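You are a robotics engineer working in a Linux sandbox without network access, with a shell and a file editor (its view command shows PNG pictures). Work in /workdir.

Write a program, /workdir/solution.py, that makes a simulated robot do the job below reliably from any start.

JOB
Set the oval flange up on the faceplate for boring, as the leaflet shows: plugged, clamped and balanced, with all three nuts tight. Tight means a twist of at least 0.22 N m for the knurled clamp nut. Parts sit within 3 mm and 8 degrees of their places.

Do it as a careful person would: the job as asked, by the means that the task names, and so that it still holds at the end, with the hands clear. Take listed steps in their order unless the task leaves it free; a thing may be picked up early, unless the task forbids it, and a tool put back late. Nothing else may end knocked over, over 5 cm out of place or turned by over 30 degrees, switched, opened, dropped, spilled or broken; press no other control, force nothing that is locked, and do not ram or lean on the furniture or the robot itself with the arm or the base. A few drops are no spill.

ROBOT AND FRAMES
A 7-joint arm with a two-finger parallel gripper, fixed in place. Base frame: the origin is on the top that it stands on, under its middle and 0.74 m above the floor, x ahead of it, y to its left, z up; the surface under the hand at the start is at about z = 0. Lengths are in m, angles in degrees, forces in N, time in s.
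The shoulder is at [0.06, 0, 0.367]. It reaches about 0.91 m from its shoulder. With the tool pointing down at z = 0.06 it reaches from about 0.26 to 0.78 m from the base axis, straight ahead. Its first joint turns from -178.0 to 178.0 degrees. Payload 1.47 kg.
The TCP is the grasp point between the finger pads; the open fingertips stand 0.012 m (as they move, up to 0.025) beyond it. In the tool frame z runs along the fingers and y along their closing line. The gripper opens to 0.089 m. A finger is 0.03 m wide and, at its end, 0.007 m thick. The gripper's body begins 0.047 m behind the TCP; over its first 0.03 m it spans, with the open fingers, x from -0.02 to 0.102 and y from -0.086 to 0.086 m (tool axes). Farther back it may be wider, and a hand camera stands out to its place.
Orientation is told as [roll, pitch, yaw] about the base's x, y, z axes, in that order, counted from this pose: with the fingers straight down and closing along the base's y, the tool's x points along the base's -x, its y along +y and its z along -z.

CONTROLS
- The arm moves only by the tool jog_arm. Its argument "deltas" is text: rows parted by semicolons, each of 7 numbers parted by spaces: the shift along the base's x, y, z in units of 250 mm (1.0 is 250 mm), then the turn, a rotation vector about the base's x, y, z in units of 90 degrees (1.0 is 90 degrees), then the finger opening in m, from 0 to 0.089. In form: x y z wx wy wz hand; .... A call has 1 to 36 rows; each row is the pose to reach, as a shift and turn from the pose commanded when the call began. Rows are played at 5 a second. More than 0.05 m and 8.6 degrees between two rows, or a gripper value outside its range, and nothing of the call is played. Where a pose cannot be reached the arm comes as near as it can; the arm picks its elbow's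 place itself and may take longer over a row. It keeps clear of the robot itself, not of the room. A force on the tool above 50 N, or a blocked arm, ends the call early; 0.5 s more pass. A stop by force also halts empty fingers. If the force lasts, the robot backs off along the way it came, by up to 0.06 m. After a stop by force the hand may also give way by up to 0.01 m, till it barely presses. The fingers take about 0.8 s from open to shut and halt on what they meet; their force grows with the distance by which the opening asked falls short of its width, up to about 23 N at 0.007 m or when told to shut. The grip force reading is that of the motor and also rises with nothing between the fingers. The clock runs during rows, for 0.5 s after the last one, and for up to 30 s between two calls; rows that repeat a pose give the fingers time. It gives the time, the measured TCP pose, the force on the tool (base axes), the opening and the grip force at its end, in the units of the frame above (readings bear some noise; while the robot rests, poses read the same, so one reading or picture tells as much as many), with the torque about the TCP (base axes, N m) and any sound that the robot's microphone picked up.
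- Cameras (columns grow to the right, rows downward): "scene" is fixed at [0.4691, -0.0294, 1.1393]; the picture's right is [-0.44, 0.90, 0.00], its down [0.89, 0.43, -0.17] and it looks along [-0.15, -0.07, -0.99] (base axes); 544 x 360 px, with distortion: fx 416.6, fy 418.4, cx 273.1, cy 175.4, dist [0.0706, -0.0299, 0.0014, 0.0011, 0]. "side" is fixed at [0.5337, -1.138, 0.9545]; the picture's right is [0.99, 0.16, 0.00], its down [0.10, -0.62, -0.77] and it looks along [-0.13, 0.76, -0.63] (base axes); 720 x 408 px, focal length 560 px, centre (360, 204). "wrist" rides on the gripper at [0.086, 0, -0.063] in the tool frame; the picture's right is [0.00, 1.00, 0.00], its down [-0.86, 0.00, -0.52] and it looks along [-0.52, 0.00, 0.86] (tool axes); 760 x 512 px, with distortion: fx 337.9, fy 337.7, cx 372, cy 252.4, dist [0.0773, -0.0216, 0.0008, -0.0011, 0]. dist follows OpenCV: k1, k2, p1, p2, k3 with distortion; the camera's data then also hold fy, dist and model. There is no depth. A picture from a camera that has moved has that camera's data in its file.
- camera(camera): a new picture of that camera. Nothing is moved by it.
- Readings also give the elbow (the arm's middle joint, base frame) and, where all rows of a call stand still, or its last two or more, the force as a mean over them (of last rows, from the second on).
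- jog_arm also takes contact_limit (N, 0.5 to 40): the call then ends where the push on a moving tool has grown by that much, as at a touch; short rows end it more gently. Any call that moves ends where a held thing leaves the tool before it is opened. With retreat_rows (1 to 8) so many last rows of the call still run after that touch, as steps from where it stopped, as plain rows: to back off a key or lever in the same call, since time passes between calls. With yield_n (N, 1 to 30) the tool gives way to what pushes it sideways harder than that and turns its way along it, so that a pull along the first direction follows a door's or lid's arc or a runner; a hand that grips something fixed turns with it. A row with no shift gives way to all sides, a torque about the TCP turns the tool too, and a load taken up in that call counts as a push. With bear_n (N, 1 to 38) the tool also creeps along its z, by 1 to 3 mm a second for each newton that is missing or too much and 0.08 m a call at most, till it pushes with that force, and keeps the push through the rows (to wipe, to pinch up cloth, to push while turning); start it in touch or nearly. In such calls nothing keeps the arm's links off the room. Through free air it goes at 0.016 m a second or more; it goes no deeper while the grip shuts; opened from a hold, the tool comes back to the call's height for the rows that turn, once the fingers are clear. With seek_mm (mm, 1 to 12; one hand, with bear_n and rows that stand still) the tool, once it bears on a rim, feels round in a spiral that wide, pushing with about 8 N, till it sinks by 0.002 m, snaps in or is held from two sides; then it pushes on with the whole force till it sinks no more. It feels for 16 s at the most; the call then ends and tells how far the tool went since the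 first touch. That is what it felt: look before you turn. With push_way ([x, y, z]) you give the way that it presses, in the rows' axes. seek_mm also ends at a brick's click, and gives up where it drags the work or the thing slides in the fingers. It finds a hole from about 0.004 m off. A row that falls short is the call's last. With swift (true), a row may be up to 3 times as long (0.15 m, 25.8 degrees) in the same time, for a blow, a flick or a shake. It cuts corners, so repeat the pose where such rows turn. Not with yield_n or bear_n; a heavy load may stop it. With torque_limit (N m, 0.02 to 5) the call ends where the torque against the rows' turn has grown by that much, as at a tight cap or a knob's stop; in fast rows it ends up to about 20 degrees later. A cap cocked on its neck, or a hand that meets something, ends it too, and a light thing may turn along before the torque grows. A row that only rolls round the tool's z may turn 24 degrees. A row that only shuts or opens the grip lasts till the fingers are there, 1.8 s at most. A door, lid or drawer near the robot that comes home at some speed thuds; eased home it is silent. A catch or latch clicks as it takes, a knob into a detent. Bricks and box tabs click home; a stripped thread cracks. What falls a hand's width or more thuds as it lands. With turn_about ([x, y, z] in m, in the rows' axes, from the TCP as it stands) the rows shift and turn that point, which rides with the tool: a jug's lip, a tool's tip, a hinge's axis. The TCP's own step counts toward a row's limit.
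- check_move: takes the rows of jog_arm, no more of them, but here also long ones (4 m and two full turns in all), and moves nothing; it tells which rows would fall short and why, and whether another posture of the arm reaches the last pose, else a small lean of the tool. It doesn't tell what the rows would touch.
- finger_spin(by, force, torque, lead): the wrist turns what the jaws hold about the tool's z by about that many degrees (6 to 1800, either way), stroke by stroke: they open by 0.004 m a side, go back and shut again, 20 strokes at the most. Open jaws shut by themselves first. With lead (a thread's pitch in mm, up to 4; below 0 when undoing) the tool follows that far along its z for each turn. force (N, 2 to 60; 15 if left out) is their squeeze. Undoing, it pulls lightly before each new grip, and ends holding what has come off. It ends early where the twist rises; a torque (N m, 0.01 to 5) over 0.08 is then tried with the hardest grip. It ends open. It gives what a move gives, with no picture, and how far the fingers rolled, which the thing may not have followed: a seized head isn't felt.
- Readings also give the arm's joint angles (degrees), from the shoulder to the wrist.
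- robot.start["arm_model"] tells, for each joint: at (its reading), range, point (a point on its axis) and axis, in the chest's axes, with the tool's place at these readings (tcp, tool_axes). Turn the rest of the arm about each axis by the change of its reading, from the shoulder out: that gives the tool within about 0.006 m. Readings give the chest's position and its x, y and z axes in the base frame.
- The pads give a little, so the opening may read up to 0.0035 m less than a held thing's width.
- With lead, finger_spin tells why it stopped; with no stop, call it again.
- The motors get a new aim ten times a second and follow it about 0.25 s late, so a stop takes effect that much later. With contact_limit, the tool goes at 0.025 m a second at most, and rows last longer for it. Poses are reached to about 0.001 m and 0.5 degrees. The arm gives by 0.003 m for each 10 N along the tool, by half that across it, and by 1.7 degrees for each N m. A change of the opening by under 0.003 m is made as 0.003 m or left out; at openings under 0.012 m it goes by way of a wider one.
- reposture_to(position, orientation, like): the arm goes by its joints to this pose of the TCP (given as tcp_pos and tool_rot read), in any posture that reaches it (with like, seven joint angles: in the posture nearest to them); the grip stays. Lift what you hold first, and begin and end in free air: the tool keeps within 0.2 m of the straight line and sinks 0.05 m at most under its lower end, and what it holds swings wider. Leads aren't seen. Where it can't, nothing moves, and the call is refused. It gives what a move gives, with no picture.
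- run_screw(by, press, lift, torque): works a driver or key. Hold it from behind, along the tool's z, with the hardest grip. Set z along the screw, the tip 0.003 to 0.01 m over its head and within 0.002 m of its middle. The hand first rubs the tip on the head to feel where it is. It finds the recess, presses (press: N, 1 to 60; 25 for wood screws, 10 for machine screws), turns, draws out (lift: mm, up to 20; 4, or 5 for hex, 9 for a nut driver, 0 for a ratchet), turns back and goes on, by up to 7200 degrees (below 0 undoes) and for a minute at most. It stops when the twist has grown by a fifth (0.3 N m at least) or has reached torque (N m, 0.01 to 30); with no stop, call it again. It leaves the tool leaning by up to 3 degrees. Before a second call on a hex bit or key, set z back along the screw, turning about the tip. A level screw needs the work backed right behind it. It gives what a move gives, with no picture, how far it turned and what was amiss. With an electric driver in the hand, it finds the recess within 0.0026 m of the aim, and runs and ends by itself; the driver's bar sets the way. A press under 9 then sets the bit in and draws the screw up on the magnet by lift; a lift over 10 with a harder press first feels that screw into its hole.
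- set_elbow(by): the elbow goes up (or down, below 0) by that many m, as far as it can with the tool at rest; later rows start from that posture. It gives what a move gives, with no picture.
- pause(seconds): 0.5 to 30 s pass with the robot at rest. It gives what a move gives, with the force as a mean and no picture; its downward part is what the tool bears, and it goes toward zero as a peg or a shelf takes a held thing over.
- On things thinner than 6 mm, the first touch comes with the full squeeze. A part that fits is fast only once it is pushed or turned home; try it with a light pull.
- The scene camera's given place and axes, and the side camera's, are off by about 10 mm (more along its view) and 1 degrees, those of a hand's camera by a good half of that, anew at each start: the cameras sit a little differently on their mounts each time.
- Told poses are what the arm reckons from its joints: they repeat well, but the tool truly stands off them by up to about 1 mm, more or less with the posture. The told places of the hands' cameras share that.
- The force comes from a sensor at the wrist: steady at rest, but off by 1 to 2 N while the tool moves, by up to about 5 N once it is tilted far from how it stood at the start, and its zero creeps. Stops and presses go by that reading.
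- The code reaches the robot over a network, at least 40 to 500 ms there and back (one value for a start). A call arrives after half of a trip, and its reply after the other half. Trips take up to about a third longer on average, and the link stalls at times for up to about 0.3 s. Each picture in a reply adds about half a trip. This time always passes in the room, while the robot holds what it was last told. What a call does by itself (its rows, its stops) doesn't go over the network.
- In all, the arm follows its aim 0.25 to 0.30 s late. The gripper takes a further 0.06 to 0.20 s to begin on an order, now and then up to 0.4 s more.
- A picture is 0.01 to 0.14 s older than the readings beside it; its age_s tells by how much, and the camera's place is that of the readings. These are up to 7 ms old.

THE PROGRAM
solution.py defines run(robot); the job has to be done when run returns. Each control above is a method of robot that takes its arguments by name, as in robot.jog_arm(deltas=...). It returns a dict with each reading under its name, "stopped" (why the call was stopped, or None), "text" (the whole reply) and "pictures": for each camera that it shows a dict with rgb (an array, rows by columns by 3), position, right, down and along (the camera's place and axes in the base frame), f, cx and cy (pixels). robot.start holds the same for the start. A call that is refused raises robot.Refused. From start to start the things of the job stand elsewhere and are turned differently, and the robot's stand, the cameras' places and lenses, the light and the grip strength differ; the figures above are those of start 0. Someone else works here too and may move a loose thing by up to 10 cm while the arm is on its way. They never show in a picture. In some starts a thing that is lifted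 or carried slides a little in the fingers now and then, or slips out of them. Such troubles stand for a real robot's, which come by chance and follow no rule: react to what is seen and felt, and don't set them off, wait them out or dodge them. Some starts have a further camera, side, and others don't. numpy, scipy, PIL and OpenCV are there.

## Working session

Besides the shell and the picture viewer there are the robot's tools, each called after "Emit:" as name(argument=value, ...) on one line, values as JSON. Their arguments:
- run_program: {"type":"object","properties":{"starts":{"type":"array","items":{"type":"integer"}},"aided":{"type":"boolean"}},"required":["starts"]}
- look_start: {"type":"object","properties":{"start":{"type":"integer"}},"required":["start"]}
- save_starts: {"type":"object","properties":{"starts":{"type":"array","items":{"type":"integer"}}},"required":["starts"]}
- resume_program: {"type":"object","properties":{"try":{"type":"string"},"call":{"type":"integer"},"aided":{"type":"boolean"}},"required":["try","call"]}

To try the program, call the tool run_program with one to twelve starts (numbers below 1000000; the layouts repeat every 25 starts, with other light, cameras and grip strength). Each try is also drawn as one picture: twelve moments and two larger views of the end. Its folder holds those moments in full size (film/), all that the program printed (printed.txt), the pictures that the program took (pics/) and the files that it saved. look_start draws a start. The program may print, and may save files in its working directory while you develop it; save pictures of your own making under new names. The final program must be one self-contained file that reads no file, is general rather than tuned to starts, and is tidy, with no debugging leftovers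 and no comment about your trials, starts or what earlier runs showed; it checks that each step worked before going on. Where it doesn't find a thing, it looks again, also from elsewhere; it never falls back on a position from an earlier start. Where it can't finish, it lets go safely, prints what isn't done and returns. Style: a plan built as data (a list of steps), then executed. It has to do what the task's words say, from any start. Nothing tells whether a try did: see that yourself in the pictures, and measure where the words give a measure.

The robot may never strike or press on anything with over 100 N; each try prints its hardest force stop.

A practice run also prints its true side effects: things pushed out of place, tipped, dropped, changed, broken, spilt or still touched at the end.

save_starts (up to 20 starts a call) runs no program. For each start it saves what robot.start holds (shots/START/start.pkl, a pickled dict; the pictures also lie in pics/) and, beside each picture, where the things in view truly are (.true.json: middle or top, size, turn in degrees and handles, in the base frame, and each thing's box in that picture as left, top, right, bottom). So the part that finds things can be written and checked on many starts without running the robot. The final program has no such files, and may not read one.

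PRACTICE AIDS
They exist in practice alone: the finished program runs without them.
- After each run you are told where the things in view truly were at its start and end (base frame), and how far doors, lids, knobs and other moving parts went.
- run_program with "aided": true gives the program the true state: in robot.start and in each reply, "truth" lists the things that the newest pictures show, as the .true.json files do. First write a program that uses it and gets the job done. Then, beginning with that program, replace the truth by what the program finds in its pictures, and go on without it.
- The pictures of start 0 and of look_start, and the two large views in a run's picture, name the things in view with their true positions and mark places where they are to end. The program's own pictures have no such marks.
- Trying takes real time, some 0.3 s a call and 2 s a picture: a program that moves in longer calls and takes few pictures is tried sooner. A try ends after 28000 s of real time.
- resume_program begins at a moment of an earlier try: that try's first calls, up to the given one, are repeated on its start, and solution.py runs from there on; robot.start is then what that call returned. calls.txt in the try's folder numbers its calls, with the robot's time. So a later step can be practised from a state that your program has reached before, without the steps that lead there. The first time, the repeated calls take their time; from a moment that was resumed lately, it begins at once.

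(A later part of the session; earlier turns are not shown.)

```bash
cd /workdir/dev; cat src/b_xsearch.py src/c_hand.py src/d_arm.py
```

```text
# ---------------------------------------------------------------- finding things

# The ways a part can rest, as the tilt of its axis; a leaning one lies on its head and the tip of its stem.
# An upturned part that is let go TOPPLING falls on its side.
UPRIGHT, LEANING, LYING, TOPPLING, UPTURNED = 0, 72, 90, 108, 180
SURE, LIKELY = 0.62, 0.45


def resting(shape, stance, level, at=(0, 0), yaw=0.0):
    """The thing as it rests on that level, with its middle over `at`."""
    T = pose(yaw=yaw, pitch=stance)
    T[:2, 3] = np.array(at[:2]) - apply(T, shape.middle)[:2]
    T[2, 3] = level - apply(T, shape.corners)[:, 2].min()
    return Thing(shape, T)


def colour_match(thing, view):
    """How far the thing's main body shows its colour."""
    body = thing.shape.solids[0]
    corners = apply(thing.T, body.corners)
    rim = corners[cv2.convexHull(view.project(corners).astype(np.float32), returnPoints=False)[:, 0]]
    points = corners.mean(0) + 0.72 * (np.vstack([rim, (rim + np.roll(rim, 1, 0)) / 2]) - corners.mean(0))
    points = points[view.sees(points)]
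    return float(view.likeness(body.colour, view.project(points)).mean()) if len(points) else 0.0


def judge(thing, views):
    """The thing with its score by outline and colour; the worst third of the views is left out."""
    scores = [match(thing, view) * min(1, 0.3 + 2 * colour_match(thing, view))
              for view in views if view.sees(thing.landmarks).mean() > 0.45]
    scores = sorted(scores, reverse=True)[:len(scores) - len(scores) // 3]
    return Thing(thing.shape, thing.T, float(np.mean(scores)) if scores else 0.0)


def settle(thing, views):
    """Fits a thing that rests on something level to the views that show it, and judges it."""
    views = [view for view in views if view.sees(thing.landmarks).mean() > 0.45]
    lean = 0.01 if abs(thing.T[2, 2]) > 0.9999 else 2
    play = (3, 3, 0.5, lean, lean, 6 if thing.shape.period or not thing.standing else 0.01)
    return judge(refine(thing, views, play), views) if views else Thing(thing.shape, thing.T)


def inspect(thing, views):
    """The thing as the views show it, which is just about there, or else askew if they agree better on that."""
    near = judge(refine(thing, views, (1.5, 1.5, 1.5, 1, 1, 2 if thing.shape.period else 0.01)), views)
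    if len(views) < 2:
        return near
    askew = judge(refine(thing, views, (5, 5, 8, 6, 6, 8 if thing.shape.period else 0.01), reaches=(12, 8, 5, 3, 2, 1.3)), views)
    return askew if askew.score > near.score + 0.08 else near


class Search:
    """Looks for things in some views, within `reach` of a place."""

    def __init__(self, views, near, reach):
        self.views, self.near, self.reach = views, near, reach
        self.cell = float(np.clip(reach / 60, 1.5 * MM, 3 * MM))
        half = 3 * round(reach / self.cell / 3)
        span = np.arange(-half, half) * self.cell
        self.xs, self.ys = near[0] + span, near[1] + span
        self.layers, self.parts = {}, {}

    def reaches(self, thing):
        return apart(thing.middle, self.near) < 1.4 * self.reach + thing.shape.radius

    def covers(self, thing):
        """Whether the thing is within reach, and some view shows most of it."""
        return self.reaches(thing) and any(view.sees(thing.landmarks).mean() > 0.8 for view in self.views)

    def part(self, support):
        """The search on and around one thing."""
        if support not in self.parts:
            self.parts[support] = Search(self.views, support.middle, support.shape.radius + 0.02)
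        return self.parts[support]

    def colours(self, colour, z):
        """A map of that colour at that height, as a mean over the views, and how many views show each cell."""
        z = round(z / 0.005) * 0.005
        if z not in self.layers:
            grid = level_grid(self.xs[1::3], self.ys[1::3], z)
            self.layers[z] = [(np.float32(view.project(grid)), view.sees(grid.reshape(-1, 3)).reshape(len(grid), -1))
                              for view in self.views]
        total, count = np.zeros((2, len(self.ys), len(self.xs)), np.float32)
        for view, (uv, seen) in zip(self.views, self.layers[z]):
            seen = cv2.resize(np.float32(seen), total.shape) > 0.7
            total += view.likeness(colour, cv2.resize(uv, total.shape)) * seen
            count += seen
        return total / np.maximum(count, 1), count

    def plain_places(self, colour):
        """Places on the bench top that have nothing but that colour around them."""
        plain = cv2.blur(self.colours(colour, 0)[0], (int(0.1 / self.cell),) * 2)[::6, ::6]
        rows, columns = np.nonzero(plain > 0.8 * plain.max())
        return at_height(np.c_[self.xs[6 * columns], self.ys[6 * rows]], 0)

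    def guesses(self, shape, stance, level):
        """The places where a patch of the thing's colour and size stands out, each with its likely turns."""
        colour = shape.solids[0].colour
        heights = apply(resting(shape, stance, level).T, shape.solids[0].corners)[:, 2]
        fallen = stance in (LEANING, LYING)
        flat, count = self.colours(colour, heights.mean() if fallen else heights.max() - 2 * MM)
        half = int((shape.bulk + 0.012) / self.cell)
        period = 360 if fallen else shape.period
        yaws = np.arange(0, min(period, 180) or 1, np.clip(0.3 / shape.bulk, 3, 15))
        responses = []
        for yaw in yaws:
            patch = np.zeros((2 * half + 1,) * 2, np.uint8)
            for solid in shape.solids:
                corners = apply(resting(shape, stance, level, yaw=yaw).T, solid.corners)[:, :2] / self.cell + half
                if solid.colour == colour:
                    cv2.fillConvexPoly(patch, cv2.convexHull((16 * corners).astype(np.int32)), 1, shift=4)
            gap = cv2.distanceTransform(1 - patch, cv2.DIST_L2, 3) * self.cell
            border = (gap > 3 * MM) & (gap < 10 * MM)
            responses.append(cv2.filter2D(flat, -1, patch / patch.sum() - 0.7 * border / border.sum()))
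        best = np.max(responses, axis=0)
        peaks = (best == maximum_filter(best, int(max(0.018, shape.radius) / self.cell))) & (best > 0.1) & (count > 0)
        for row, column in sorted(np.argwhere(peaks).tolist(), key=lambda cell: -best[tuple(cell)])[:12]:
            yaw = yaws[np.argmax([response[row, column] for response in responses])]
            turns = np.arange(0, 360, 15) if fallen else np.arange(0, period or 1, 180)
            yield [resting(shape, stance, level, (self.xs[column], self.ys[row]), yaw + turn) for turn in turns]

    def snap(self, guesses):
        """The best of some guesses at one place, drawn onto the edges of the nearest views."""
        marks, middle = guesses[0].landmarks, guesses[0].middle
        shares = {view: view.sees(marks).mean() for view in self.views}
        views = sorted((view for view in self.views if shares[view] > 0.45),
                       key=lambda view: np.linalg.norm(view.eye - middle) * (2 - shares[view]))
        slid = [slide(guess, view, 0.007) for guess in guesses for view in views[:1 if len(guesses) > 2 else 2]]
        return max((judge(thing, views[:4]) for thing in best_first(slid)[:4]), key=score_of, default=guesses[0])

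    def find(self, shape, stance, level):
        """Things of that shape that rest so; some may be wrong, as their scores tell."""
        snapped = map(self.snap, self.guesses(shape, stance, level))
        return [settle(thing, self.views) for thing in snapped if thing.score > 0.2]

    def propped(self, thing):
        """The thing as it fits best if one side of it has come to rest on something."""
        guesses = [thing]
        for yaw, tilt in product(range(0, 360, 45), (20, 45)):
            pivot = pose(thing.middle + UP * thing.shape.radius * tilt / 80, yaw, tilt)
            guesses.append(Thing(thing.shape, pivot @ inverse(pose(thing.middle, yaw)) @ thing.T))
        guess = self.snap(guesses)
        views = [view for view in self.views if view.sees(guess.landmarks).mean() > 0.45]
        if len(views) < 2:
            return thing
        seen = judge(refine(guess, views, (4, 4, 4, 8, 8, 8), reaches=(8, 5, 3, 2, 1.3)), views)
        return seen if seen.score > max(thing.score + 0.1, SURE) else thing


def score_of(thing):
    return thing.score


def best_first(things):
    return sorted(things, key=score_of, reverse=True)


def distinct(things):
    """The things, best first, without those that would lie inside a better one."""
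    kept = []
    for thing in best_first(things):
        if not any(apart(thing.middle, other.middle) < 0.012 or thing.overlaps(other) for other in kept):
            kept.append(thing)
    return kept


def find_leaflet(views, plate):
    """The leaflet, which leans behind the faceplate."""
    guesses = [slide(Thing(SHEET, plate @ pose((x, 0.195, -FACE_HEIGHT), yaw)), view, 0.03, plate[:3, :2].T)
               for x in (-0.055, 0, 0.055) for yaw in (-2, 0, 2) for view in views]
    return max((refine(guess, views, (8, 8, 0.5, 0.2, 0.1, 2), plate, (8, 4, 2)) for guess in best_first(guesses)[:4]),
               key=score_of)


# ---------------------------------------------------------------- the hand and its room

SHOULDER = np.array([0.06, 0.0, 0.367])
UPPER_ARM, FOREARM, FOREARM_DROOP = 0.298, 0.351, 12.75
FLIP = np.diag([-1.0, 1.0, -1.0, 1.0])
CAMERA_AT = np.array([0.086, 0.0, -0.063])
WIDEST = 0.089
RELEASE = 0.006
BOX_MARGINS = np.array([0, 0, 0, 0, 1, 1, 3, 3, 5]) * MM


def azimuth(point):
    return heading(point - SHOULDER)


@dataclass(frozen=True, eq=False)
class Aim:
    """A pose of the tool with its closing line level; a positive pitch raises the camera's side."""
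    at: np.ndarray
    yaw: float
    pitch: float = 0.0

    @staticmethod
    def of(T, near=0.0):
        """The aim nearest to a 4x4 tool pose, with its yaw counted near that one."""
        return Aim(T[:3, 3].copy(), near + wrap(heading(T[:3, 1]) - 90 - near), heading((-T[2, 2], T[2, 0])))

    @cached_property
    def T(self):
        return pose(self.at, self.yaw, self.pitch) @ FLIP

    @cached_property
    def wrist(self):
        """The middle of the arm's wrist, which is set off from the tool's axis towards the shoulder."""
        axis = self.T[:3, 2]
        back = self.at - 0.247 * axis
        side = SHOULDER + 0.25 * UP - back
        side -= (side @ axis) * axis
        return back + 0.076 * side / np.linalg.norm(side)

    @cached_property
    def stretch(self):
        return np.linalg.norm(self.wrist - SHOULDER)

    @cached_property
    def slack(self):
        """How many degrees the tool could lean further outward before the wrist risks flipping over."""
        out, axis, reach = towards(azimuth(self.wrist)), self.T[:3, 2], self.wrist - SHOULDER
        cosine = (FOREARM ** 2 + self.stretch ** 2 - UPPER_ARM ** 2) / (2 * FOREARM * self.stretch)
        forearm = heading((reach @ out, reach[2])) - np.degrees(np.arccos(min(cosine, 1))) - FOREARM_DROOP
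        aside = abs(out[0] * axis[1] - out[1] * axis[0])
        return wrap(forearm - heading((axis @ out, axis[2]))) + 25 - min(50 * aside, 30)

    @property
    def in_reach(self):
        return 0.15 < self.stretch < 0.644 and apart(self.wrist, SHOULDER) > 0.12 and self.slack > 0

    @property
    def cost(self):
        """A cost that grows with the lean, and towards the limits of the reach and of the wrist's turn."""
        spare = min(self.twist, 360 - self.twist) - abs(self.pitch * np.sin(np.radians(self.twist)))
        if not self.in_reach or spare < 15:
            return np.inf
        return (3 * np.exp((self.stretch - 0.644) / 0.015) + 3 * np.exp((0.15 - self.stretch) / 0.04)
                + 6 * np.exp(-spare / 25) + 3 * np.exp(-self.slack / 10) + (self.pitch / 35) ** 2)

    def shifted(self, shift):
        return Aim(self.at + shift, self.yaw, self.pitch)

    def backed(self, distance):
        return self.shifted(-distance * self.T[:3, 2])

    def turn_from(self, other):
        return np.hypot(self.yaw - other.yaw, self.pitch - other.pitch)

    def among(self, others):
        return any(self.turn_from(other) < 20 and apart(self.at, other.at) < 0.03 for other in others)

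    @property
    def twist(self):
        """The yaw against the way from the shoulder, 0 to 360; the wrist's end stops are at both ends."""
        return (self.yaw - azimuth(self.at)) % 360

    def wound(self):
        """The same pose, with the yaw counted as the wrist has to turn."""
        return Aim(self.at, azimuth(self.at) + self.twist, self.pitch)


def overhead(turn, reach, z, yaw, pitch=0.0):
    """An aim by its turn about the shoulder and its reach from there."""
    return Aim(SHOULDER * (1, 1, 0) + reach * towards(turn) + z * UP, yaw, pitch)


def spaced(waypoints, step, turn):
    """Poses along the waypoints after the first, at most so far and so many degrees apart."""
    aims = []
    for a, b in zip(waypoints, waypoints[1:]):
        count = int(np.ceil(max(np.linalg.norm(b.at - a.at) / step, b.turn_from(a) / turn) - 1e-6))
        aims += [Aim(a.at + (b.at - a.at) * s, a.yaw + (b.yaw - a.yaw) * s, a.pitch + (b.pitch - a.pitch) * s)
                 for s in np.linspace(0, 1, count + 1)[1:]]
    return aims


def tip_reach(opening):
    """How far the fingertips stand beyond the TCP; they swing on links of 55 mm."""
    return np.sqrt(0.055 ** 2 - (opening / 2 - 0.009) ** 2) - 0.030


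@cache
def hand_boxes(opening):
    """The hand as boxes in the tool frame, by their two corners; the fingers' boxes come first."""
    inner, tip = opening / 2 / MM, tip_reach(opening) / MM
    boxes = []
    for half_width, thickness, low, high in ((15, 7, tip - 17, tip), (15, 12.5, tip - 42, tip - 17),
                                             (17, 24, tip - 62, tip - 41)):
        boxes += [((-half_width, inner, low), (half_width, inner + thickness, high)),
                  ((-half_width, -inner - thickness, low), (half_width, -inner, high))]
    span = max(inner + 42, 62)
    boxes += [((-20, -span, -100), (20, span, -47)), ((20, -25, -140), (105, 25, -72)),
              ((-45, -55, -300), (45, 55, -77))]
    return np.array(boxes) * MM


def finger_shape(opening):
    """The fingers, their links and the gripper's body, a little swollen, as they screen the hand camera."""
    inner, tip = opening / 2 / MM, tip_reach(opening) / MM
    solids = [block(*box.T) for box in hand_boxes(opening)[[0, 1, 2, 3, 6]] / MM + [[-1, -0.5, 0], [1, 0.5, 1.5]]]
    link = [(inner, tip - 42), (inner + 14, tip - 42), (0.5 * inner + 40, -47), (5, -47)]
    return Shape('fingers', solids + [Solid([(x, side * y, z) for x in (-18, 18) for y, z in link]) for side in (1, -1)])


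def gaze(target, distance, yaw, pitch):
    """The pose from which the hand camera has the target in view above the fingers, at that distance."""
    axes = Aim(np.zeros(3), yaw, pitch).T[:3, :3]
    return Aim(target - axes @ (CAMERA_AT + distance * np.array([-0.42, 0, 0.907])), yaw, pitch).wound()


# ---------------------------------------------------------------- the arm

class Trouble(Exception):
    """A step did not go as it should and may be tried again; `lost` is where its part was last known."""

    def __init__(self, message, lost=None):
        super().__init__(message)
        self.lost = lost


class GiveUp(Exception):
    """The job cannot be finished."""


class Arm:
    """Moves the tool and takes pictures; keeps track of the commanded pose and opening."""

    def __init__(self, robot):
        self.robot = robot
        self.reading = robot.start
        self.opening = min(robot.start['grip_width'], WIDEST)
        self.trim, self.neutral = np.eye(4), np.zeros(2)
        self.mounts = []
        self.take_bearings(self.measured)

    @property
    def width(self):
        return self.reading['grip_width']

    @property
    def measured(self):
        T = pose(self.reading['tcp_pos'])
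        T[:3, :3] = Rotation.from_euler('xyz', self.reading['tool_rot'], degrees=True).as_matrix()
        return T @ FLIP

    @property
    def contorted(self):
        """Whether the elbow or the wrist has swung far out of the arm's plane."""
        joints = self.reading['joint angles']
        return abs(joints[2]) > 30 or abs(joints[4]) > 80

    def holds(self, shape):
        return -4 * MM < self.width - shape.width < 2.5 * MM

    def take_bearings(self, T):
        """Counts further moves from this pose, with the yaw wound as the wrist's joints are."""
        joints = self.reading['joint angles']
        near = 180 + azimuth(T[:3, 3]) - joints[6] - joints[4] * np.cos(np.radians(joints[5]))
        self.T, self.aim = T, Aim.of(T, near)

    def rows(self, aims, opening):
        """The poses as the text of a call; the turns run on past a half turn."""
        rows, last = [], np.zeros(3)
        for aim in aims:
            turn = Rotation.from_matrix(aim.T[:3, :3] @ self.T[:3, :3].T).as_rotvec(degrees=True)
            if np.linalg.norm(turn - last) > 180:
                turn *= 1 - 360 / np.linalg.norm(turn)
            rows.append(' '.join(f'{value:.5f}' for value in (*(aim.at - self.T[:3, 3]) / 0.25, *turn / 90, opening)))
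            last = turn
        return ';'.join(rows)

    def jog(self, aims, opening=None, **options):
        """Plays one call of rows; tells whether it ran to its end."""
        self.opening = self.opening if opening is None else float(np.clip(opening, 0, WIDEST))
        self.reading = self.robot.jog_arm(deltas=self.rows(aims, self.opening), **options)
        missed = np.linalg.norm(self.measured[:3, 3] - aims[-1].at) > 5 * MM
        if self.reading['stopped'] or missed or {'bear_n', 'yield_n'} & set(options):
            self.take_bearings(self.measured)
            return False
        self.T, self.aim = aims[-1].T, aims[-1]
        return True

    def follow(self, waypoints, opening=None, step=0.045, **options):
        """Goes through the waypoints; tells whether nothing stopped the arm."""
        aims = spaced([self.aim] + list(waypoints), step, 8.0) + [waypoints[-1]]
        while aims:
            count = 1
            while count < min(len(aims), 36) and aims[count].turn_from(self.aim) < 130:
                count += 1
            if not self.jog(aims[:count], opening, **options):
                return False
            aims = aims[count:]
        return True

    def grip(self, opening):
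        self.jog([self.aim] * 2, opening)

    def falls_short(self, waypoints):
        """Whether the robot says that it cannot follow these waypoints."""
        aims = waypoints[:-3:len(waypoints) // 30 + 1] + waypoints[-3:]
        try:
            return 'would fall short' in self.robot.check_move(deltas=self.rows(aims, self.opening))['text']
        except self.robot.Refused:
            return True

    def spin(self, **options):
        self.reading = self.robot.finger_spin(**options)
        self.opening = self.width
        self.take_bearings(self.measured)

    def straighten(self, aim):
        """Goes by the joints to this pose, with the elbow up and the wrist wound as the aim is; tells whether it did."""
        like = [azimuth(aim.at), -10, 0, 128, 0, 61 - aim.pitch, 180 - aim.twist]
        try:
            self.reading = self.robot.reposture_to(position=aim.at.tolist(), like=like,
                                                   orientation=[0, aim.pitch, wrap(aim.yaw)])
        except self.robot.Refused:
            return False
        self.take_bearings(self.measured)
        return True

    def look(self):
        """A view from the hand camera. Its told place is steadier than the readings, so moves count from it."""
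        view = View(self.robot.camera(camera='wrist')['pictures']['wrist'], self.trim, self.neutral)
        self.mounts.append(inverse(self.measured) @ view.told)
        mount = np.mean(self.mounts, axis=0)
        mount[:3, :3] = Rotation.from_matrix(mount[:3, :3]).as_matrix()
        self.take_bearings(view.told @ inverse(mount))
        view.screens = [Thing(finger_shape(self.width), self.T)]
        return view
```

```bash
cd /workdir/dev; cat src/c_room.py src/e_job.py
```

```text
LEVELS = (0, 0.13, 0.16, 0.2, 0.26, 0.34)


def carried(held, aim):
    """A thing that is given in the tool's frame, at this pose of the tool."""
    return Thing(held.shape, aim.T @ held.T, held.score)


def in_hand(thing, aim):
    return Thing(thing.shape, inverse(aim.T) @ thing.T, thing.score)


class Room:
    """The things around the hand, as obstacles and as screens."""

    def __init__(self, things, walls):
        self.things, self.planes = things, np.vstack([(0, 0, 1, 0), walls])
        self.points = np.vstack([thing.skin for thing in things]).astype(np.float32)
        self.tree, self.cells = cKDTree(self.points), {}
        self.leaflet = cKDTree(np.vstack([thing.skin for thing in things if thing.shape is SHEET] + [-UP]))

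    def around(self, point):
        """The obstacles' points within the fingers' range of about that point."""
        cell = tuple((point / 0.02).round())
        if cell not in self.cells:
            self.cells[cell] = self.points[self.tree.query_ball_point(0.02 * np.array(cell), 0.11)]
        return self.cells[cell]

    def clearance(self, aim, opening):
        """The least gap around the hand, up to 1 cm. It counts threefold ahead of the tips, which feel their way."""
        boxes = hand_boxes(round(opening, 4))
        centres, halves = boxes.mean(1), (boxes[:, 1] - boxes[:, 0]) / 2
        axes, at = aim.T[:3, :3].astype(np.float32), aim.at.astype(np.float32)
        normals, offsets = self.planes[:, :3].T, self.planes[:, 3]
        gaps = (apply(aim.T, centres) @ normals + offsets - halves @ abs(axes.T @ normals)).min(1)
        gaps[:2] *= 3
        for group in (slice(0, 2), slice(2, 6), slice(6, 9)):
            if (gaps - BOX_MARGINS).min() <= 0:
                return 0.0
            points = self.around(aim.at) if group.start < 6 else self.points[(self.points - at) @ axes[:, 2] < -0.035]
            local = (points - at) @ axes
            near = local[((local > boxes[group, 0].min(0) - 0.015) & (local < boxes[group, 1].max(0) + 0.015)).all(1)]
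            if len(near):
                outside = np.maximum(abs(near[:, None] - centres[group]) - halves[group], 0)
                outside[..., 2] *= 3 if group.start == 0 else 1
                gaps[group] = np.minimum(gaps[group], np.sqrt((outside * outside).sum(2).min(0)))
        forearm = aim.wrist + np.outer((0, 0.2, 0.4), SHOULDER + 0.15 * UP - aim.wrist)
        heel = apply(aim.T, (-0.076 * np.sign(aim.pitch), 0, -0.247))
        return min((gaps - BOX_MARGINS).min(), ([aim.wrist, aim.backed(0.247).at] @ normals + offsets).min() - 0.08,
                   self.leaflet.query(forearm, distance_upper_bound=0.1)[0].min() - 0.08,
                   self.tree.query(heel, distance_upper_bound=0.08)[0] - 0.06 if abs(aim.pitch) > 35 else 1, 0.01)

    def gap(self, thing):
        """The least gap between a thing and the obstacles, up to 1 cm."""
        return min(self.tree.query(thing.skin[::2], distance_upper_bound=0.01)[0].min(), 0.01)

    def hidden(self, points, aim):
        """The share of the points that the hand camera cannot see from this pose of the tool."""
        eye = apply(aim.T, CAMERA_AT)
        return np.any([thing.hides(points, eye) for thing in self.things], axis=0).mean()

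    def passes(self, aims, opening, held, margin):
        """Whether the hand, with what it holds, keeps that margin and its reach at all these poses."""
        return all(aim.in_reach and self.clearance(aim, opening) >= margin
                   and (held is None or self.gap(carried(held, aim)) >= margin) for aim in aims)

    def route(self, start, goal, opening, held):
        """The lowest clear way between two poses in free air, or None."""
        count = int(max(np.linalg.norm(goal.at - start.at) / 0.035, goal.turn_from(start) / 7)) + 2
        shares = np.linspace(0, 1, count + 1)
        turns, radii, slope, twists, pitches = np.linspace(
            *[(azimuth(end.at), apart(end.at, SHOULDER), end.at[2], end.yaw - azimuth(end.at), end.pitch)
              for end in (start, goal)], count + 1).T
        bow = np.minimum(1, 3 * np.minimum(shares, 1 - shares))
        tracks = [np.linspace(start.at, goal.at, count + 1)]
        tracks += [SHOULDER + np.array([r * towards(turn) for r, turn in zip(reach, turns)])
                   for reach in (radii, radii + (0.36 - radii) * bow)]
        margin = 0.8 * min(min(self.clearance(end, opening), self.gap(carried(held, end)) if held else 1)
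                           for end in (start, goal))
        for margin, height, lean, rise, track in product((margin, min(margin, 2.5 * MM)), LEVELS, (1, 1 - bow), (1, bow), tracks):
            places = np.c_[track[:, :2], slope + rise * np.maximum(height - slope, 0)]
            way = [Aim(at, azimuth(at) + twist, pitch) for at, twist, pitch in zip(places, twists, pitches * lean)]
            way = spaced([start] + way + [goal], 0.044, 8) or [goal]
            probes = way[::-3] + spaced([start] + way, 0.02, 8)
            if min(apart(at, SHOULDER) for at in places) > 0.09 and self.passes(probes, opening, held, margin):
                return way
        return None

    def vantages(self, target, count):
        """Poses from which the hand camera sees the bench around a place, each from another side."""
        around = target + at_height(circle(0.05, count=8), 0.012)
        aims = [gaze(target, distance, azimuth(target) + twist, pitch) for distance, twist, pitch in
                product((0.26, 0.33), range(60, 301, 30), (-20, -5, 10, 25, 40))]
        costs = {aim: aim.cost - (aim.pitch / 35) ** 2 + ((aim.pitch - 15) / 30) ** 2 + 4 * aim.at[2]
                 + 4 * self.hidden(around, aim) for aim in aims if aim.at[2] > 0.14 and self.passes([aim], 0, None, 0.009)}
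        chosen = []
        for aim in sorted(costs, key=costs.get):
            eye = apply(aim.T, CAMERA_AT)
            if len(chosen) < count and all(apart(eye, apply(other.T, CAMERA_AT)) > 0.09 for other in chosen):
                chosen.append(aim)
        return sorted(chosen, key=lambda aim: aim.twist)


# ---------------------------------------------------------------- grasps

PITCHES = (0, 10, -10, 20, -20, 30, -30, 38, -38, 45, -45, 52)
APPROACH = 0.085
ABOVE = 0.012


@dataclass
class Seat:
    """Where a part is to go, and how far it slides straight down to get there.

    On the bench it may face any way, unless it lies. A nut on its stud has to be on the tool's axis.
    """
    thing: Thing
    slides: float
    on_bench: bool = False

    @property
    def hover(self):
        return UP * (self.slides + ABOVE)

    @property
    def drops(self):
        """The heights from which the part may be let go: once it is guided, or when it is to lie anyway."""
        guided = self.slides > 0.01 and not self.on_bench and self.thing.shape is not NUT
        most = min(self.slides - 6.5 * MM, 0.013) if guided or not self.thing.upright else MM
        return np.arange(0, most, 2.5 * MM)

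    def poses(self, held):
        """The poses of the tool, its closing line level, that put the held part on the seat."""
        shape, T = self.thing.shape, self.thing.T
        if shape is NUT and not self.on_bench and (held.T[2, 2] > -0.9985 or abs(held.middle[0]) > 2 * MM):
            return []
        flips = [np.eye(4), pose(UP * shape.height, 180, 180)][:1 + shape.two_faced]
        turns = np.arange(0, 360, 15 if self.on_bench or not shape.period else shape.period)
        if not self.thing.upright:
            turns = (0, -10, 10)
        aims = []
        for flip in flips:
            tool = flip @ inverse(held.T)
            spins = [0] if shape.period else [side - heading(tool[:3, 1]) for side in (90, 270)[:2 - self.thing.upright]]
            for spin, turn in product(spins, turns):
                there = pose(self.thing.middle, turn) @ pose(-self.thing.middle) @ T @ pose(yaw=spin) @ tool
                aim = Aim.of(there)
                if abs(there[2, 1]) < 0.1 and abs(aim.pitch) < 56:
                    aims.append(aim.wound())
        return aims


def squeeze_cost(gap):
    return np.inf if gap < 0.7 * MM else max(0, 5 * MM / gap - 1)


def placing(room, seat, held, yaw, shunned=()):
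    """The cheapest clear way to seat the held part: its cost, the tool's pose, and how far above that it lets go."""
    best = (np.inf, None, 0)
    opening = held.shape.width + RELEASE
    options = [(aim.cost + abs(aim.yaw - yaw) / 300 + 500 * drop, aim, drop)
               for aim, drop in product(seat.poses(held), seat.drops) if not aim.among(shunned)]
    for cost, aim, drop in sorted(options, key=lambda option: option[0]):
        if cost > best[0] - 0.3 or cost == np.inf:
            break
        low = aim.shifted(UP * drop)
        cost += squeeze_cost(room.clearance(low, opening))
        free = [low.shifted(seat.hover * share) for share in (0.3, 0.6, 1)] + [low.backed(0.03), low.backed(0.06)]
        if cost < best[0] and room.passes(free, opening, None, 0.7 * MM):
            best = (cost, aim, drop)
    return best


@cache
def grips(band, slant):
    """Places for the middle of a part's band on the pads, as (cost, across, depth from the fingertips).

    `slant` is the angle between the part's axis and the fingers.
    """
    length = band[1] - band[0]
    along, across = np.outer(towards(slant)[:2], np.linspace(-0.5, 0.5, 21) * length)
    usual = max(length / 2 - 1.5, 3.5)
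    options = []
    for offset, depth in product((0, 3, -3, 6, -6, 9, -9), {usual + 3, usual, max(usual - 2.5, 1), 1, -2}):
        touch = ((abs(offset + across) < 14) & (along < depth)).mean() * length
        bite = depth - along.min()
        if touch > 3.4 and bite > 3:
            options.append((1.5 * (min(length, 10) / touch) ** 2 + (offset / 7) ** 2 + 0.15 * abs(depth - usual) + 4 / bite,
                            offset * MM, depth * MM))
    return options


def grasps(thing):
    """The poses of the tool in which the fingers close on the thing, each with a cost; cheapest first."""
    shape = thing.shape
    centre = thing.band_middle
    if shape.period == 360 or not thing.standing:
        yaws = heading(thing.T[:3, 0 if thing.standing else 2]) + np.array([0, 180])
    else:
        yaws = np.arange(0, 360, 10)
    options = []
    for yaw, pitch in product(yaws, PITCHES):
        axes = Aim(centre, yaw, pitch).T[:3, :3]
        plain = Aim(centre - axes[:, 2] * tip_reach(shape.width), yaw, pitch).wound()
        axis, strain = axes.T @ thing.T[:3, 2], plain.cost
        options += [(cost + strain, plain, axes @ (-offset, 0, depth))
                    for cost, offset, depth in grips(shape.band, round(heading((axis[2], axis[0])))) if strain < np.inf]
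    for cost, plain, shift in sorted(options, key=lambda option: option[0]):
        yield cost, plain.shifted(shift)


def bundled(part, skew):
    """A part as it lies, taken for a thing of its own that is gripped end to end, or askew by that much."""
    level = pose(yaw=heading(part.T[:3, 2]) + 90 + skew)
    corners = apply(inverse(level) @ part.T, part.shape.corners)
    low, high = corners.min(0), corners.max(0)
    T = level @ pose((*(low + high)[:2] / 2, low[2]))
    solids = [Solid(apply(inverse(T) @ part.T, solid.corners) / MM, solid.colour) for solid in part.shape.solids]
    waist = (part.band_middle[2] - low[2]) / MM
    return Thing(Shape(part.shape.name, solids, width=(high - low)[1], band=(waist - 5, waist + 5), period=360), T)


def handlings(parts):
    """Ways to go on with one of the parts, as (cost, part, the thing taken, stance on the bench or None for the seat).

    A fallen part may have to be laid down first so that it can be righted, and a hemmed-in one hauled out anyhow.
    """
    for cost, stance in ((0, None), (8, UPRIGHT)):
        yield from ((cost, part, part, stance) for part in parts if part.upright or not part.standing)
    yield from ((14, part, part, TOPPLING if part.standing else LYING) for part in parts if not part.upright)
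    for cost, skew in ((19, 0), (21, 90), (22, 20), (22, -20), (23, 70), (23, -70), (25, 45), (25, -45)):
        hauled = ((cost, part, bundled(part, skew), UPRIGHT) for part in parts)
        yield from (option for option in hauled if option[2].shape.width < WIDEST - 0.015)


def way_out(room, thing, aim):
    """Waypoints that lift the thing off what it stands in, and then clear: up, back, or from under an overhang."""
    held, foot = in_hand(thing, aim), thing.skin[:, 2].min()
    core = apply(thing.T, (7 * MM * (thing.shape is STRAP), 0, 0))
    inside = room.points[np.hypot(*(room.points - core)[:, :2].T) < 6 * MM, 2]
    free = aim.shifted(UP * (np.max(inside[inside < foot + 0.055], initial=foot) - foot + 4 * MM))
    ways = [[free, free.backed(APPROACH)], [free, free.shifted(UP * 0.05)],
            [free, free.backed(0.05), free.backed(0.05).shifted(UP * 0.025)]]
    for turn in range(0, 360, 45):
        aside = free.shifted(0.014 * towards(aim.yaw + turn))
        ways.append([free, aside, aside.shifted(UP * 0.05)])
    best = (MM, None)
    for way in ways:
        aims = spaced(way, 0.01, 10)
        if room.passes([free] + aims, thing.shape.width, None, 0.5 * MM):
            gap = min(room.gap(carried(held, step)) for step in aims)
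            best = max(best, (gap, way), key=lambda option: option[0])
        if best[0] > 3.5 * MM:
            break
    return best[1]


@dataclass
class Grasp:
    """A way to take a thing: the tool's pose and opening, and the way out. The thing may stand for a part as it lies."""
    cost: float
    thing: Thing
    aim: Aim
    opening: float
    way_out: list
    part: Thing = None

    @property
    def hover(self):
        return self.aim.backed(0.045 / np.cos(np.radians(min(abs(self.aim.pitch), 45))))


def plan_grasp(room, thing, seat, limit, shunned):
    """The best way below a cost limit to take the thing so that it can go on the seat, or None."""
    best, placings, width = None, {}, thing.shape.width
    for cost, aim in grasps(thing):
        if cost > limit:
            break
        if aim.among(shunned):
            continue
        held = in_hand(thing, aim)
        key = (*(held.T[:3, 3] / MM).round(), *(50 * held.T[:3, 2]).round(), *(50 * held.T[:3, 0] * bool(thing.shape.period)).round())
        if placings.get(key, 0) + cost > limit:
            continue
        tight, opening = min((squeeze_cost(room.clearance(aim, width + slack)) + extra, width + slack)
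                             for slack, extra in ((0.012, 0), (0.006, 1)))
        if cost + tight > limit:
            continue
        if key not in placings:
            placings[key] = placing(room, seat, held, aim.yaw)[0]
        grasp = Grasp(cost + tight + placings[key], thing, aim, opening, [])
        if grasp.cost < limit:
            grasp.cost += 8 * room.hidden(apply(thing.T, thing.shape.solids[0].corners[::10]), grasp.hover) ** 2
        if (grasp.cost < limit and room.passes([aim], width, None, 0.7 * MM)
                and room.passes(spaced([aim, aim.backed(APPROACH)], 0.02, 10), opening, None, 0.7 * MM)):
            grasp.way_out = way_out(room, thing, aim)
            if grasp.way_out:
                best, limit = grasp, grasp.cost - 0.5
    return best


# ---------------------------------------------------------------- the job

@dataclass(frozen=True)
class Step:
    """A part and its seat on the faceplate, in mm: where its foot goes, and how far it slides in."""
    what: str
    shape: Shape
    at: tuple
    slides: float
    yaw: float = 0


PLAN = [
    Step('centre bush', BUSH, (0, 0, -12), 12),
    Step('outer bush', BUSH, (80, 0, -12), 12),
    Step('first rest button', BUTTON, (40, 17, -12), 12),
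    Step('second rest button', BUTTON, (40, -17, -12), 12),
    Step('flange', FLANGE, (40, 0, 10), 0),
    Step('centre plug', PLUG, (0, 0, 0), 22),
    Step('outer plug', PLUG, (80, 0, 0), 22),
    Step('first heel post', POST, (40, 74, -12), 12),
    Step('second heel post', POST, (40, -74, -12), 12),
    Step('first strap', STRAP, (40, 51, 22), 27, yaw=-90),
    Step('second strap', STRAP, (40, -51, 22), 27, yaw=90),
    Step('large weight', LARGE_WEIGHT, (-72, 0, 0), 45),
    Step('small weight', SMALL_WEIGHT, (-72, 0, 14), 31),
    Step('first clamp washer', WASHER, (40, 44, 32), 17),
    Step('second clamp washer', WASHER, (40, -44, 32), 17),
    Step('weight washer', WASHER, (-72, 0, 28), 17),
    Step('first clamp nut', NUT, (40, 44, 37), 12),
    Step('second clamp nut', NUT, (40, -44, 37), 12),
    Step('weight nut', NUT, (-72, 0, 33), 12),
]


class Bench:
    """What is known to be where."""

    def __init__(self, plate, views):
        self.plate = plate
        sheet = find_leaflet(views, plate)
        self.furniture = [Thing(FACEPLATE, plate), Thing(STUD_SHAPES, plate), Thing(STAND, np.eye(4)),
                          sheet, Thing(PROP, sheet.T)]
        self.loose, self.missed, self.fitted = [], [], {}
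        for view in views:
            view.screens += self.furniture
        search = Search(views, plate[:3, 3], 0.62)
        racks = [rack for shape in (LOW_RACK, TALL_RACK, HOLDER) for rack in search.find(shape, UPRIGHT, 0)]
        racks = [rack for rack in distinct(racks) if rack.score > 0.35]
        self.furniture += racks + [Thing(PEGS, rack.T) for rack in racks if rack.shape is HOLDER]
        bare = search.plain_places('bench')
        self.bare = bare[(abs(apply(inverse(plate), bare)[:, :2]) < BENCH_SIZE / 2 - 0.11).all(1)]
        for view in views:
            view.screens += racks
        self.update(search)

    @property
    def fixed(self):
        return self.furniture + list(self.fitted.values())

    def room(self, without=None):
        return Room([thing for thing in self.fixed + self.loose if thing is not without], WALLS @ inverse(self.plate))

    def seat(self, step):
        return Seat(Thing(step.shape, self.plate @ pose(np.array(step.at) * MM, step.yaw)), step.slides * MM)

    def spare_seat(self, thing, stance, without=None):
        """A free spot to put a part down and take it anew, with room for the hand to lean as far as righting it takes."""
        room = self.room(without)
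        gaps = room.tree.query(self.bare + UP * 0.03)[0]
        costs = [max(0, 0.08 - gap) * 40 + abs(apart(at, SHOULDER) - 0.45) * 3 + apart(at, thing.middle)
                 for at, gap in zip(self.bare, gaps)]
        options = [(spot, azimuth(spot) + side) for spot in self.bare[np.argsort(costs)] for side in (75, -75)]

        def roomy(option):
            spot, top = option
            aims = [Aim(spot + 0.04 * UP, top + skew + turn, pitch).backed(back)
                    for skew in (-12, 12) for turn, pitch in ((0, 45), (180, -45)) for back in (0, APPROACH)]
            return room.passes(aims, 0.04, None, 4 * MM)

        spot, top = next(filter(roomy, options), options[0])
        return Seat(resting(thing.shape, stance, 0, spot, top), 0.04, on_bench=True)

    def on_faceplate(self, thing):
        return apart(thing.middle, self.plate[:3, 3]) < FACEPLATE.radius and thing.middle[2] > FACE_HEIGHT - 0.01

    def wanted(self, shape):
        return sum(step.shape is shape and step not in self.fitted for step in PLAN)

    def lacking(self, score=LIKELY):
        """The kinds of part of which too few are known with that score."""
        return [shape for shape in PARTS
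                if sum(thing.shape is shape and thing.score > score for thing in self.loose) < self.wanted(shape)]

    def footings(self, shape, usual):
        """The ways a part may rest, as (stance, level, what it rests on); either the usual ones or the rest."""
        flat = (LOW_RACK, TALL_RACK, HOLDER, FACEPLATE) + (FLANGE, STRAP, LARGE_WEIGHT, SMALL_WEIGHT) * (not usual)
        tops = [(apply(thing.T, thing.shape.solids[0].corners)[:, 2].max(), thing) for thing in self.fixed if thing.shape in flat]
        if usual:
            return ([(UPRIGHT, 0, None)]
                    + [(UPRIGHT, PEG_SHOULDER, thing) for _, thing in tops if thing.shape is HOLDER and shape is WASHER]
                    + [(UPRIGHT, top - shape.stem, thing) for top, thing in tops if thing.shape is not HOLDER and shape.stem])
        stances = ([UPRIGHT] + [UPTURNED] * (not shape.two_faced) + [LYING] * (not shape.period)
                   + [LEANING] * (shape in (BUSH, BUTTON, PLUG)))
        return ([(stance, top, thing) for stance, (top, thing) in product(stances, [(0, None)] + tops)][1:]
                + [(UPRIGHT, rack.height - shape.stem, None) for rack in (LOW_RACK, TALL_RACK) if 0 < shape.stem < rack.height])

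    def doubts(self, thing):
        """How often the hand has come for such a thing at this very place in vain."""
        return sum(other.shape is thing.shape and np.linalg.norm(other.middle - thing.middle) < 4 * MM for other in self.missed)

    def weighed(self, thing):
        return Thing(thing.shape, thing.T, thing.score * 0.85 ** self.doubts(thing))

    def finds(self, search, shape, usual):
        """The parts of one kind that the search shows."""
        for stance, level, support in self.footings(shape, usual):
            if support is None:
                yield from search.find(shape, stance, level)
            elif search.reaches(support):
                yield from (thing for thing in search.part(support).find(shape, stance, level)
                            if support.holds(np.r_[thing.middle[:2], level][None], 4 * MM)[0])

    def clashes(self, thing):
        """Whether the thing would lie inside a fitted part, other than on its way to a seat of its own."""
        seats = [self.seat(step).thing for step in PLAN if step.shape is thing.shape and step not in self.fitted]
        return (all(apart(thing.middle, seat.middle) > 5 * MM for seat in seats)
                and any(map(thing.overlaps, self.fitted.values())))

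    def keep(self, things):
        """Takes the likeliest of these things, as many as are wanted, for the loose parts."""
        things = distinct(thing for thing in things if thing.score > LIKELY and not self.clashes(thing))
        self.loose = [thing for shape in PARTS for thing in [t for t in things if t.shape is shape][:self.wanted(shape)]]

    def update(self, search):
        """Checks the parts that these views should show, and looks for those that are lacking, in ever rarer ways."""
        self.loose = [self.weighed(settle(search.snap([thing]), search.views)) if search.covers(thing) else thing
                      for thing in self.loose]
        self.keep(self.loose)
        doubtful = []
        for usual in (True, False):
            found = [thing for shape in self.lacking(SURE) for thing in self.finds(search, shape, usual)]
            self.keep(self.loose + [self.weighed(thing) for thing in found])
            doubtful += found
        for shape in self.lacking(SURE):
            known = list(self.fitted.values()) + [thing for thing in self.loose if thing.score > SURE]
            others = distinct(thing for thing in doubtful if thing.shape is shape
                              and all(np.linalg.norm(thing.middle - other.middle) > 0.008 for other in known))
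            self.keep(self.loose + [self.weighed(search.propped(thing)) for thing in others[:6]])
```

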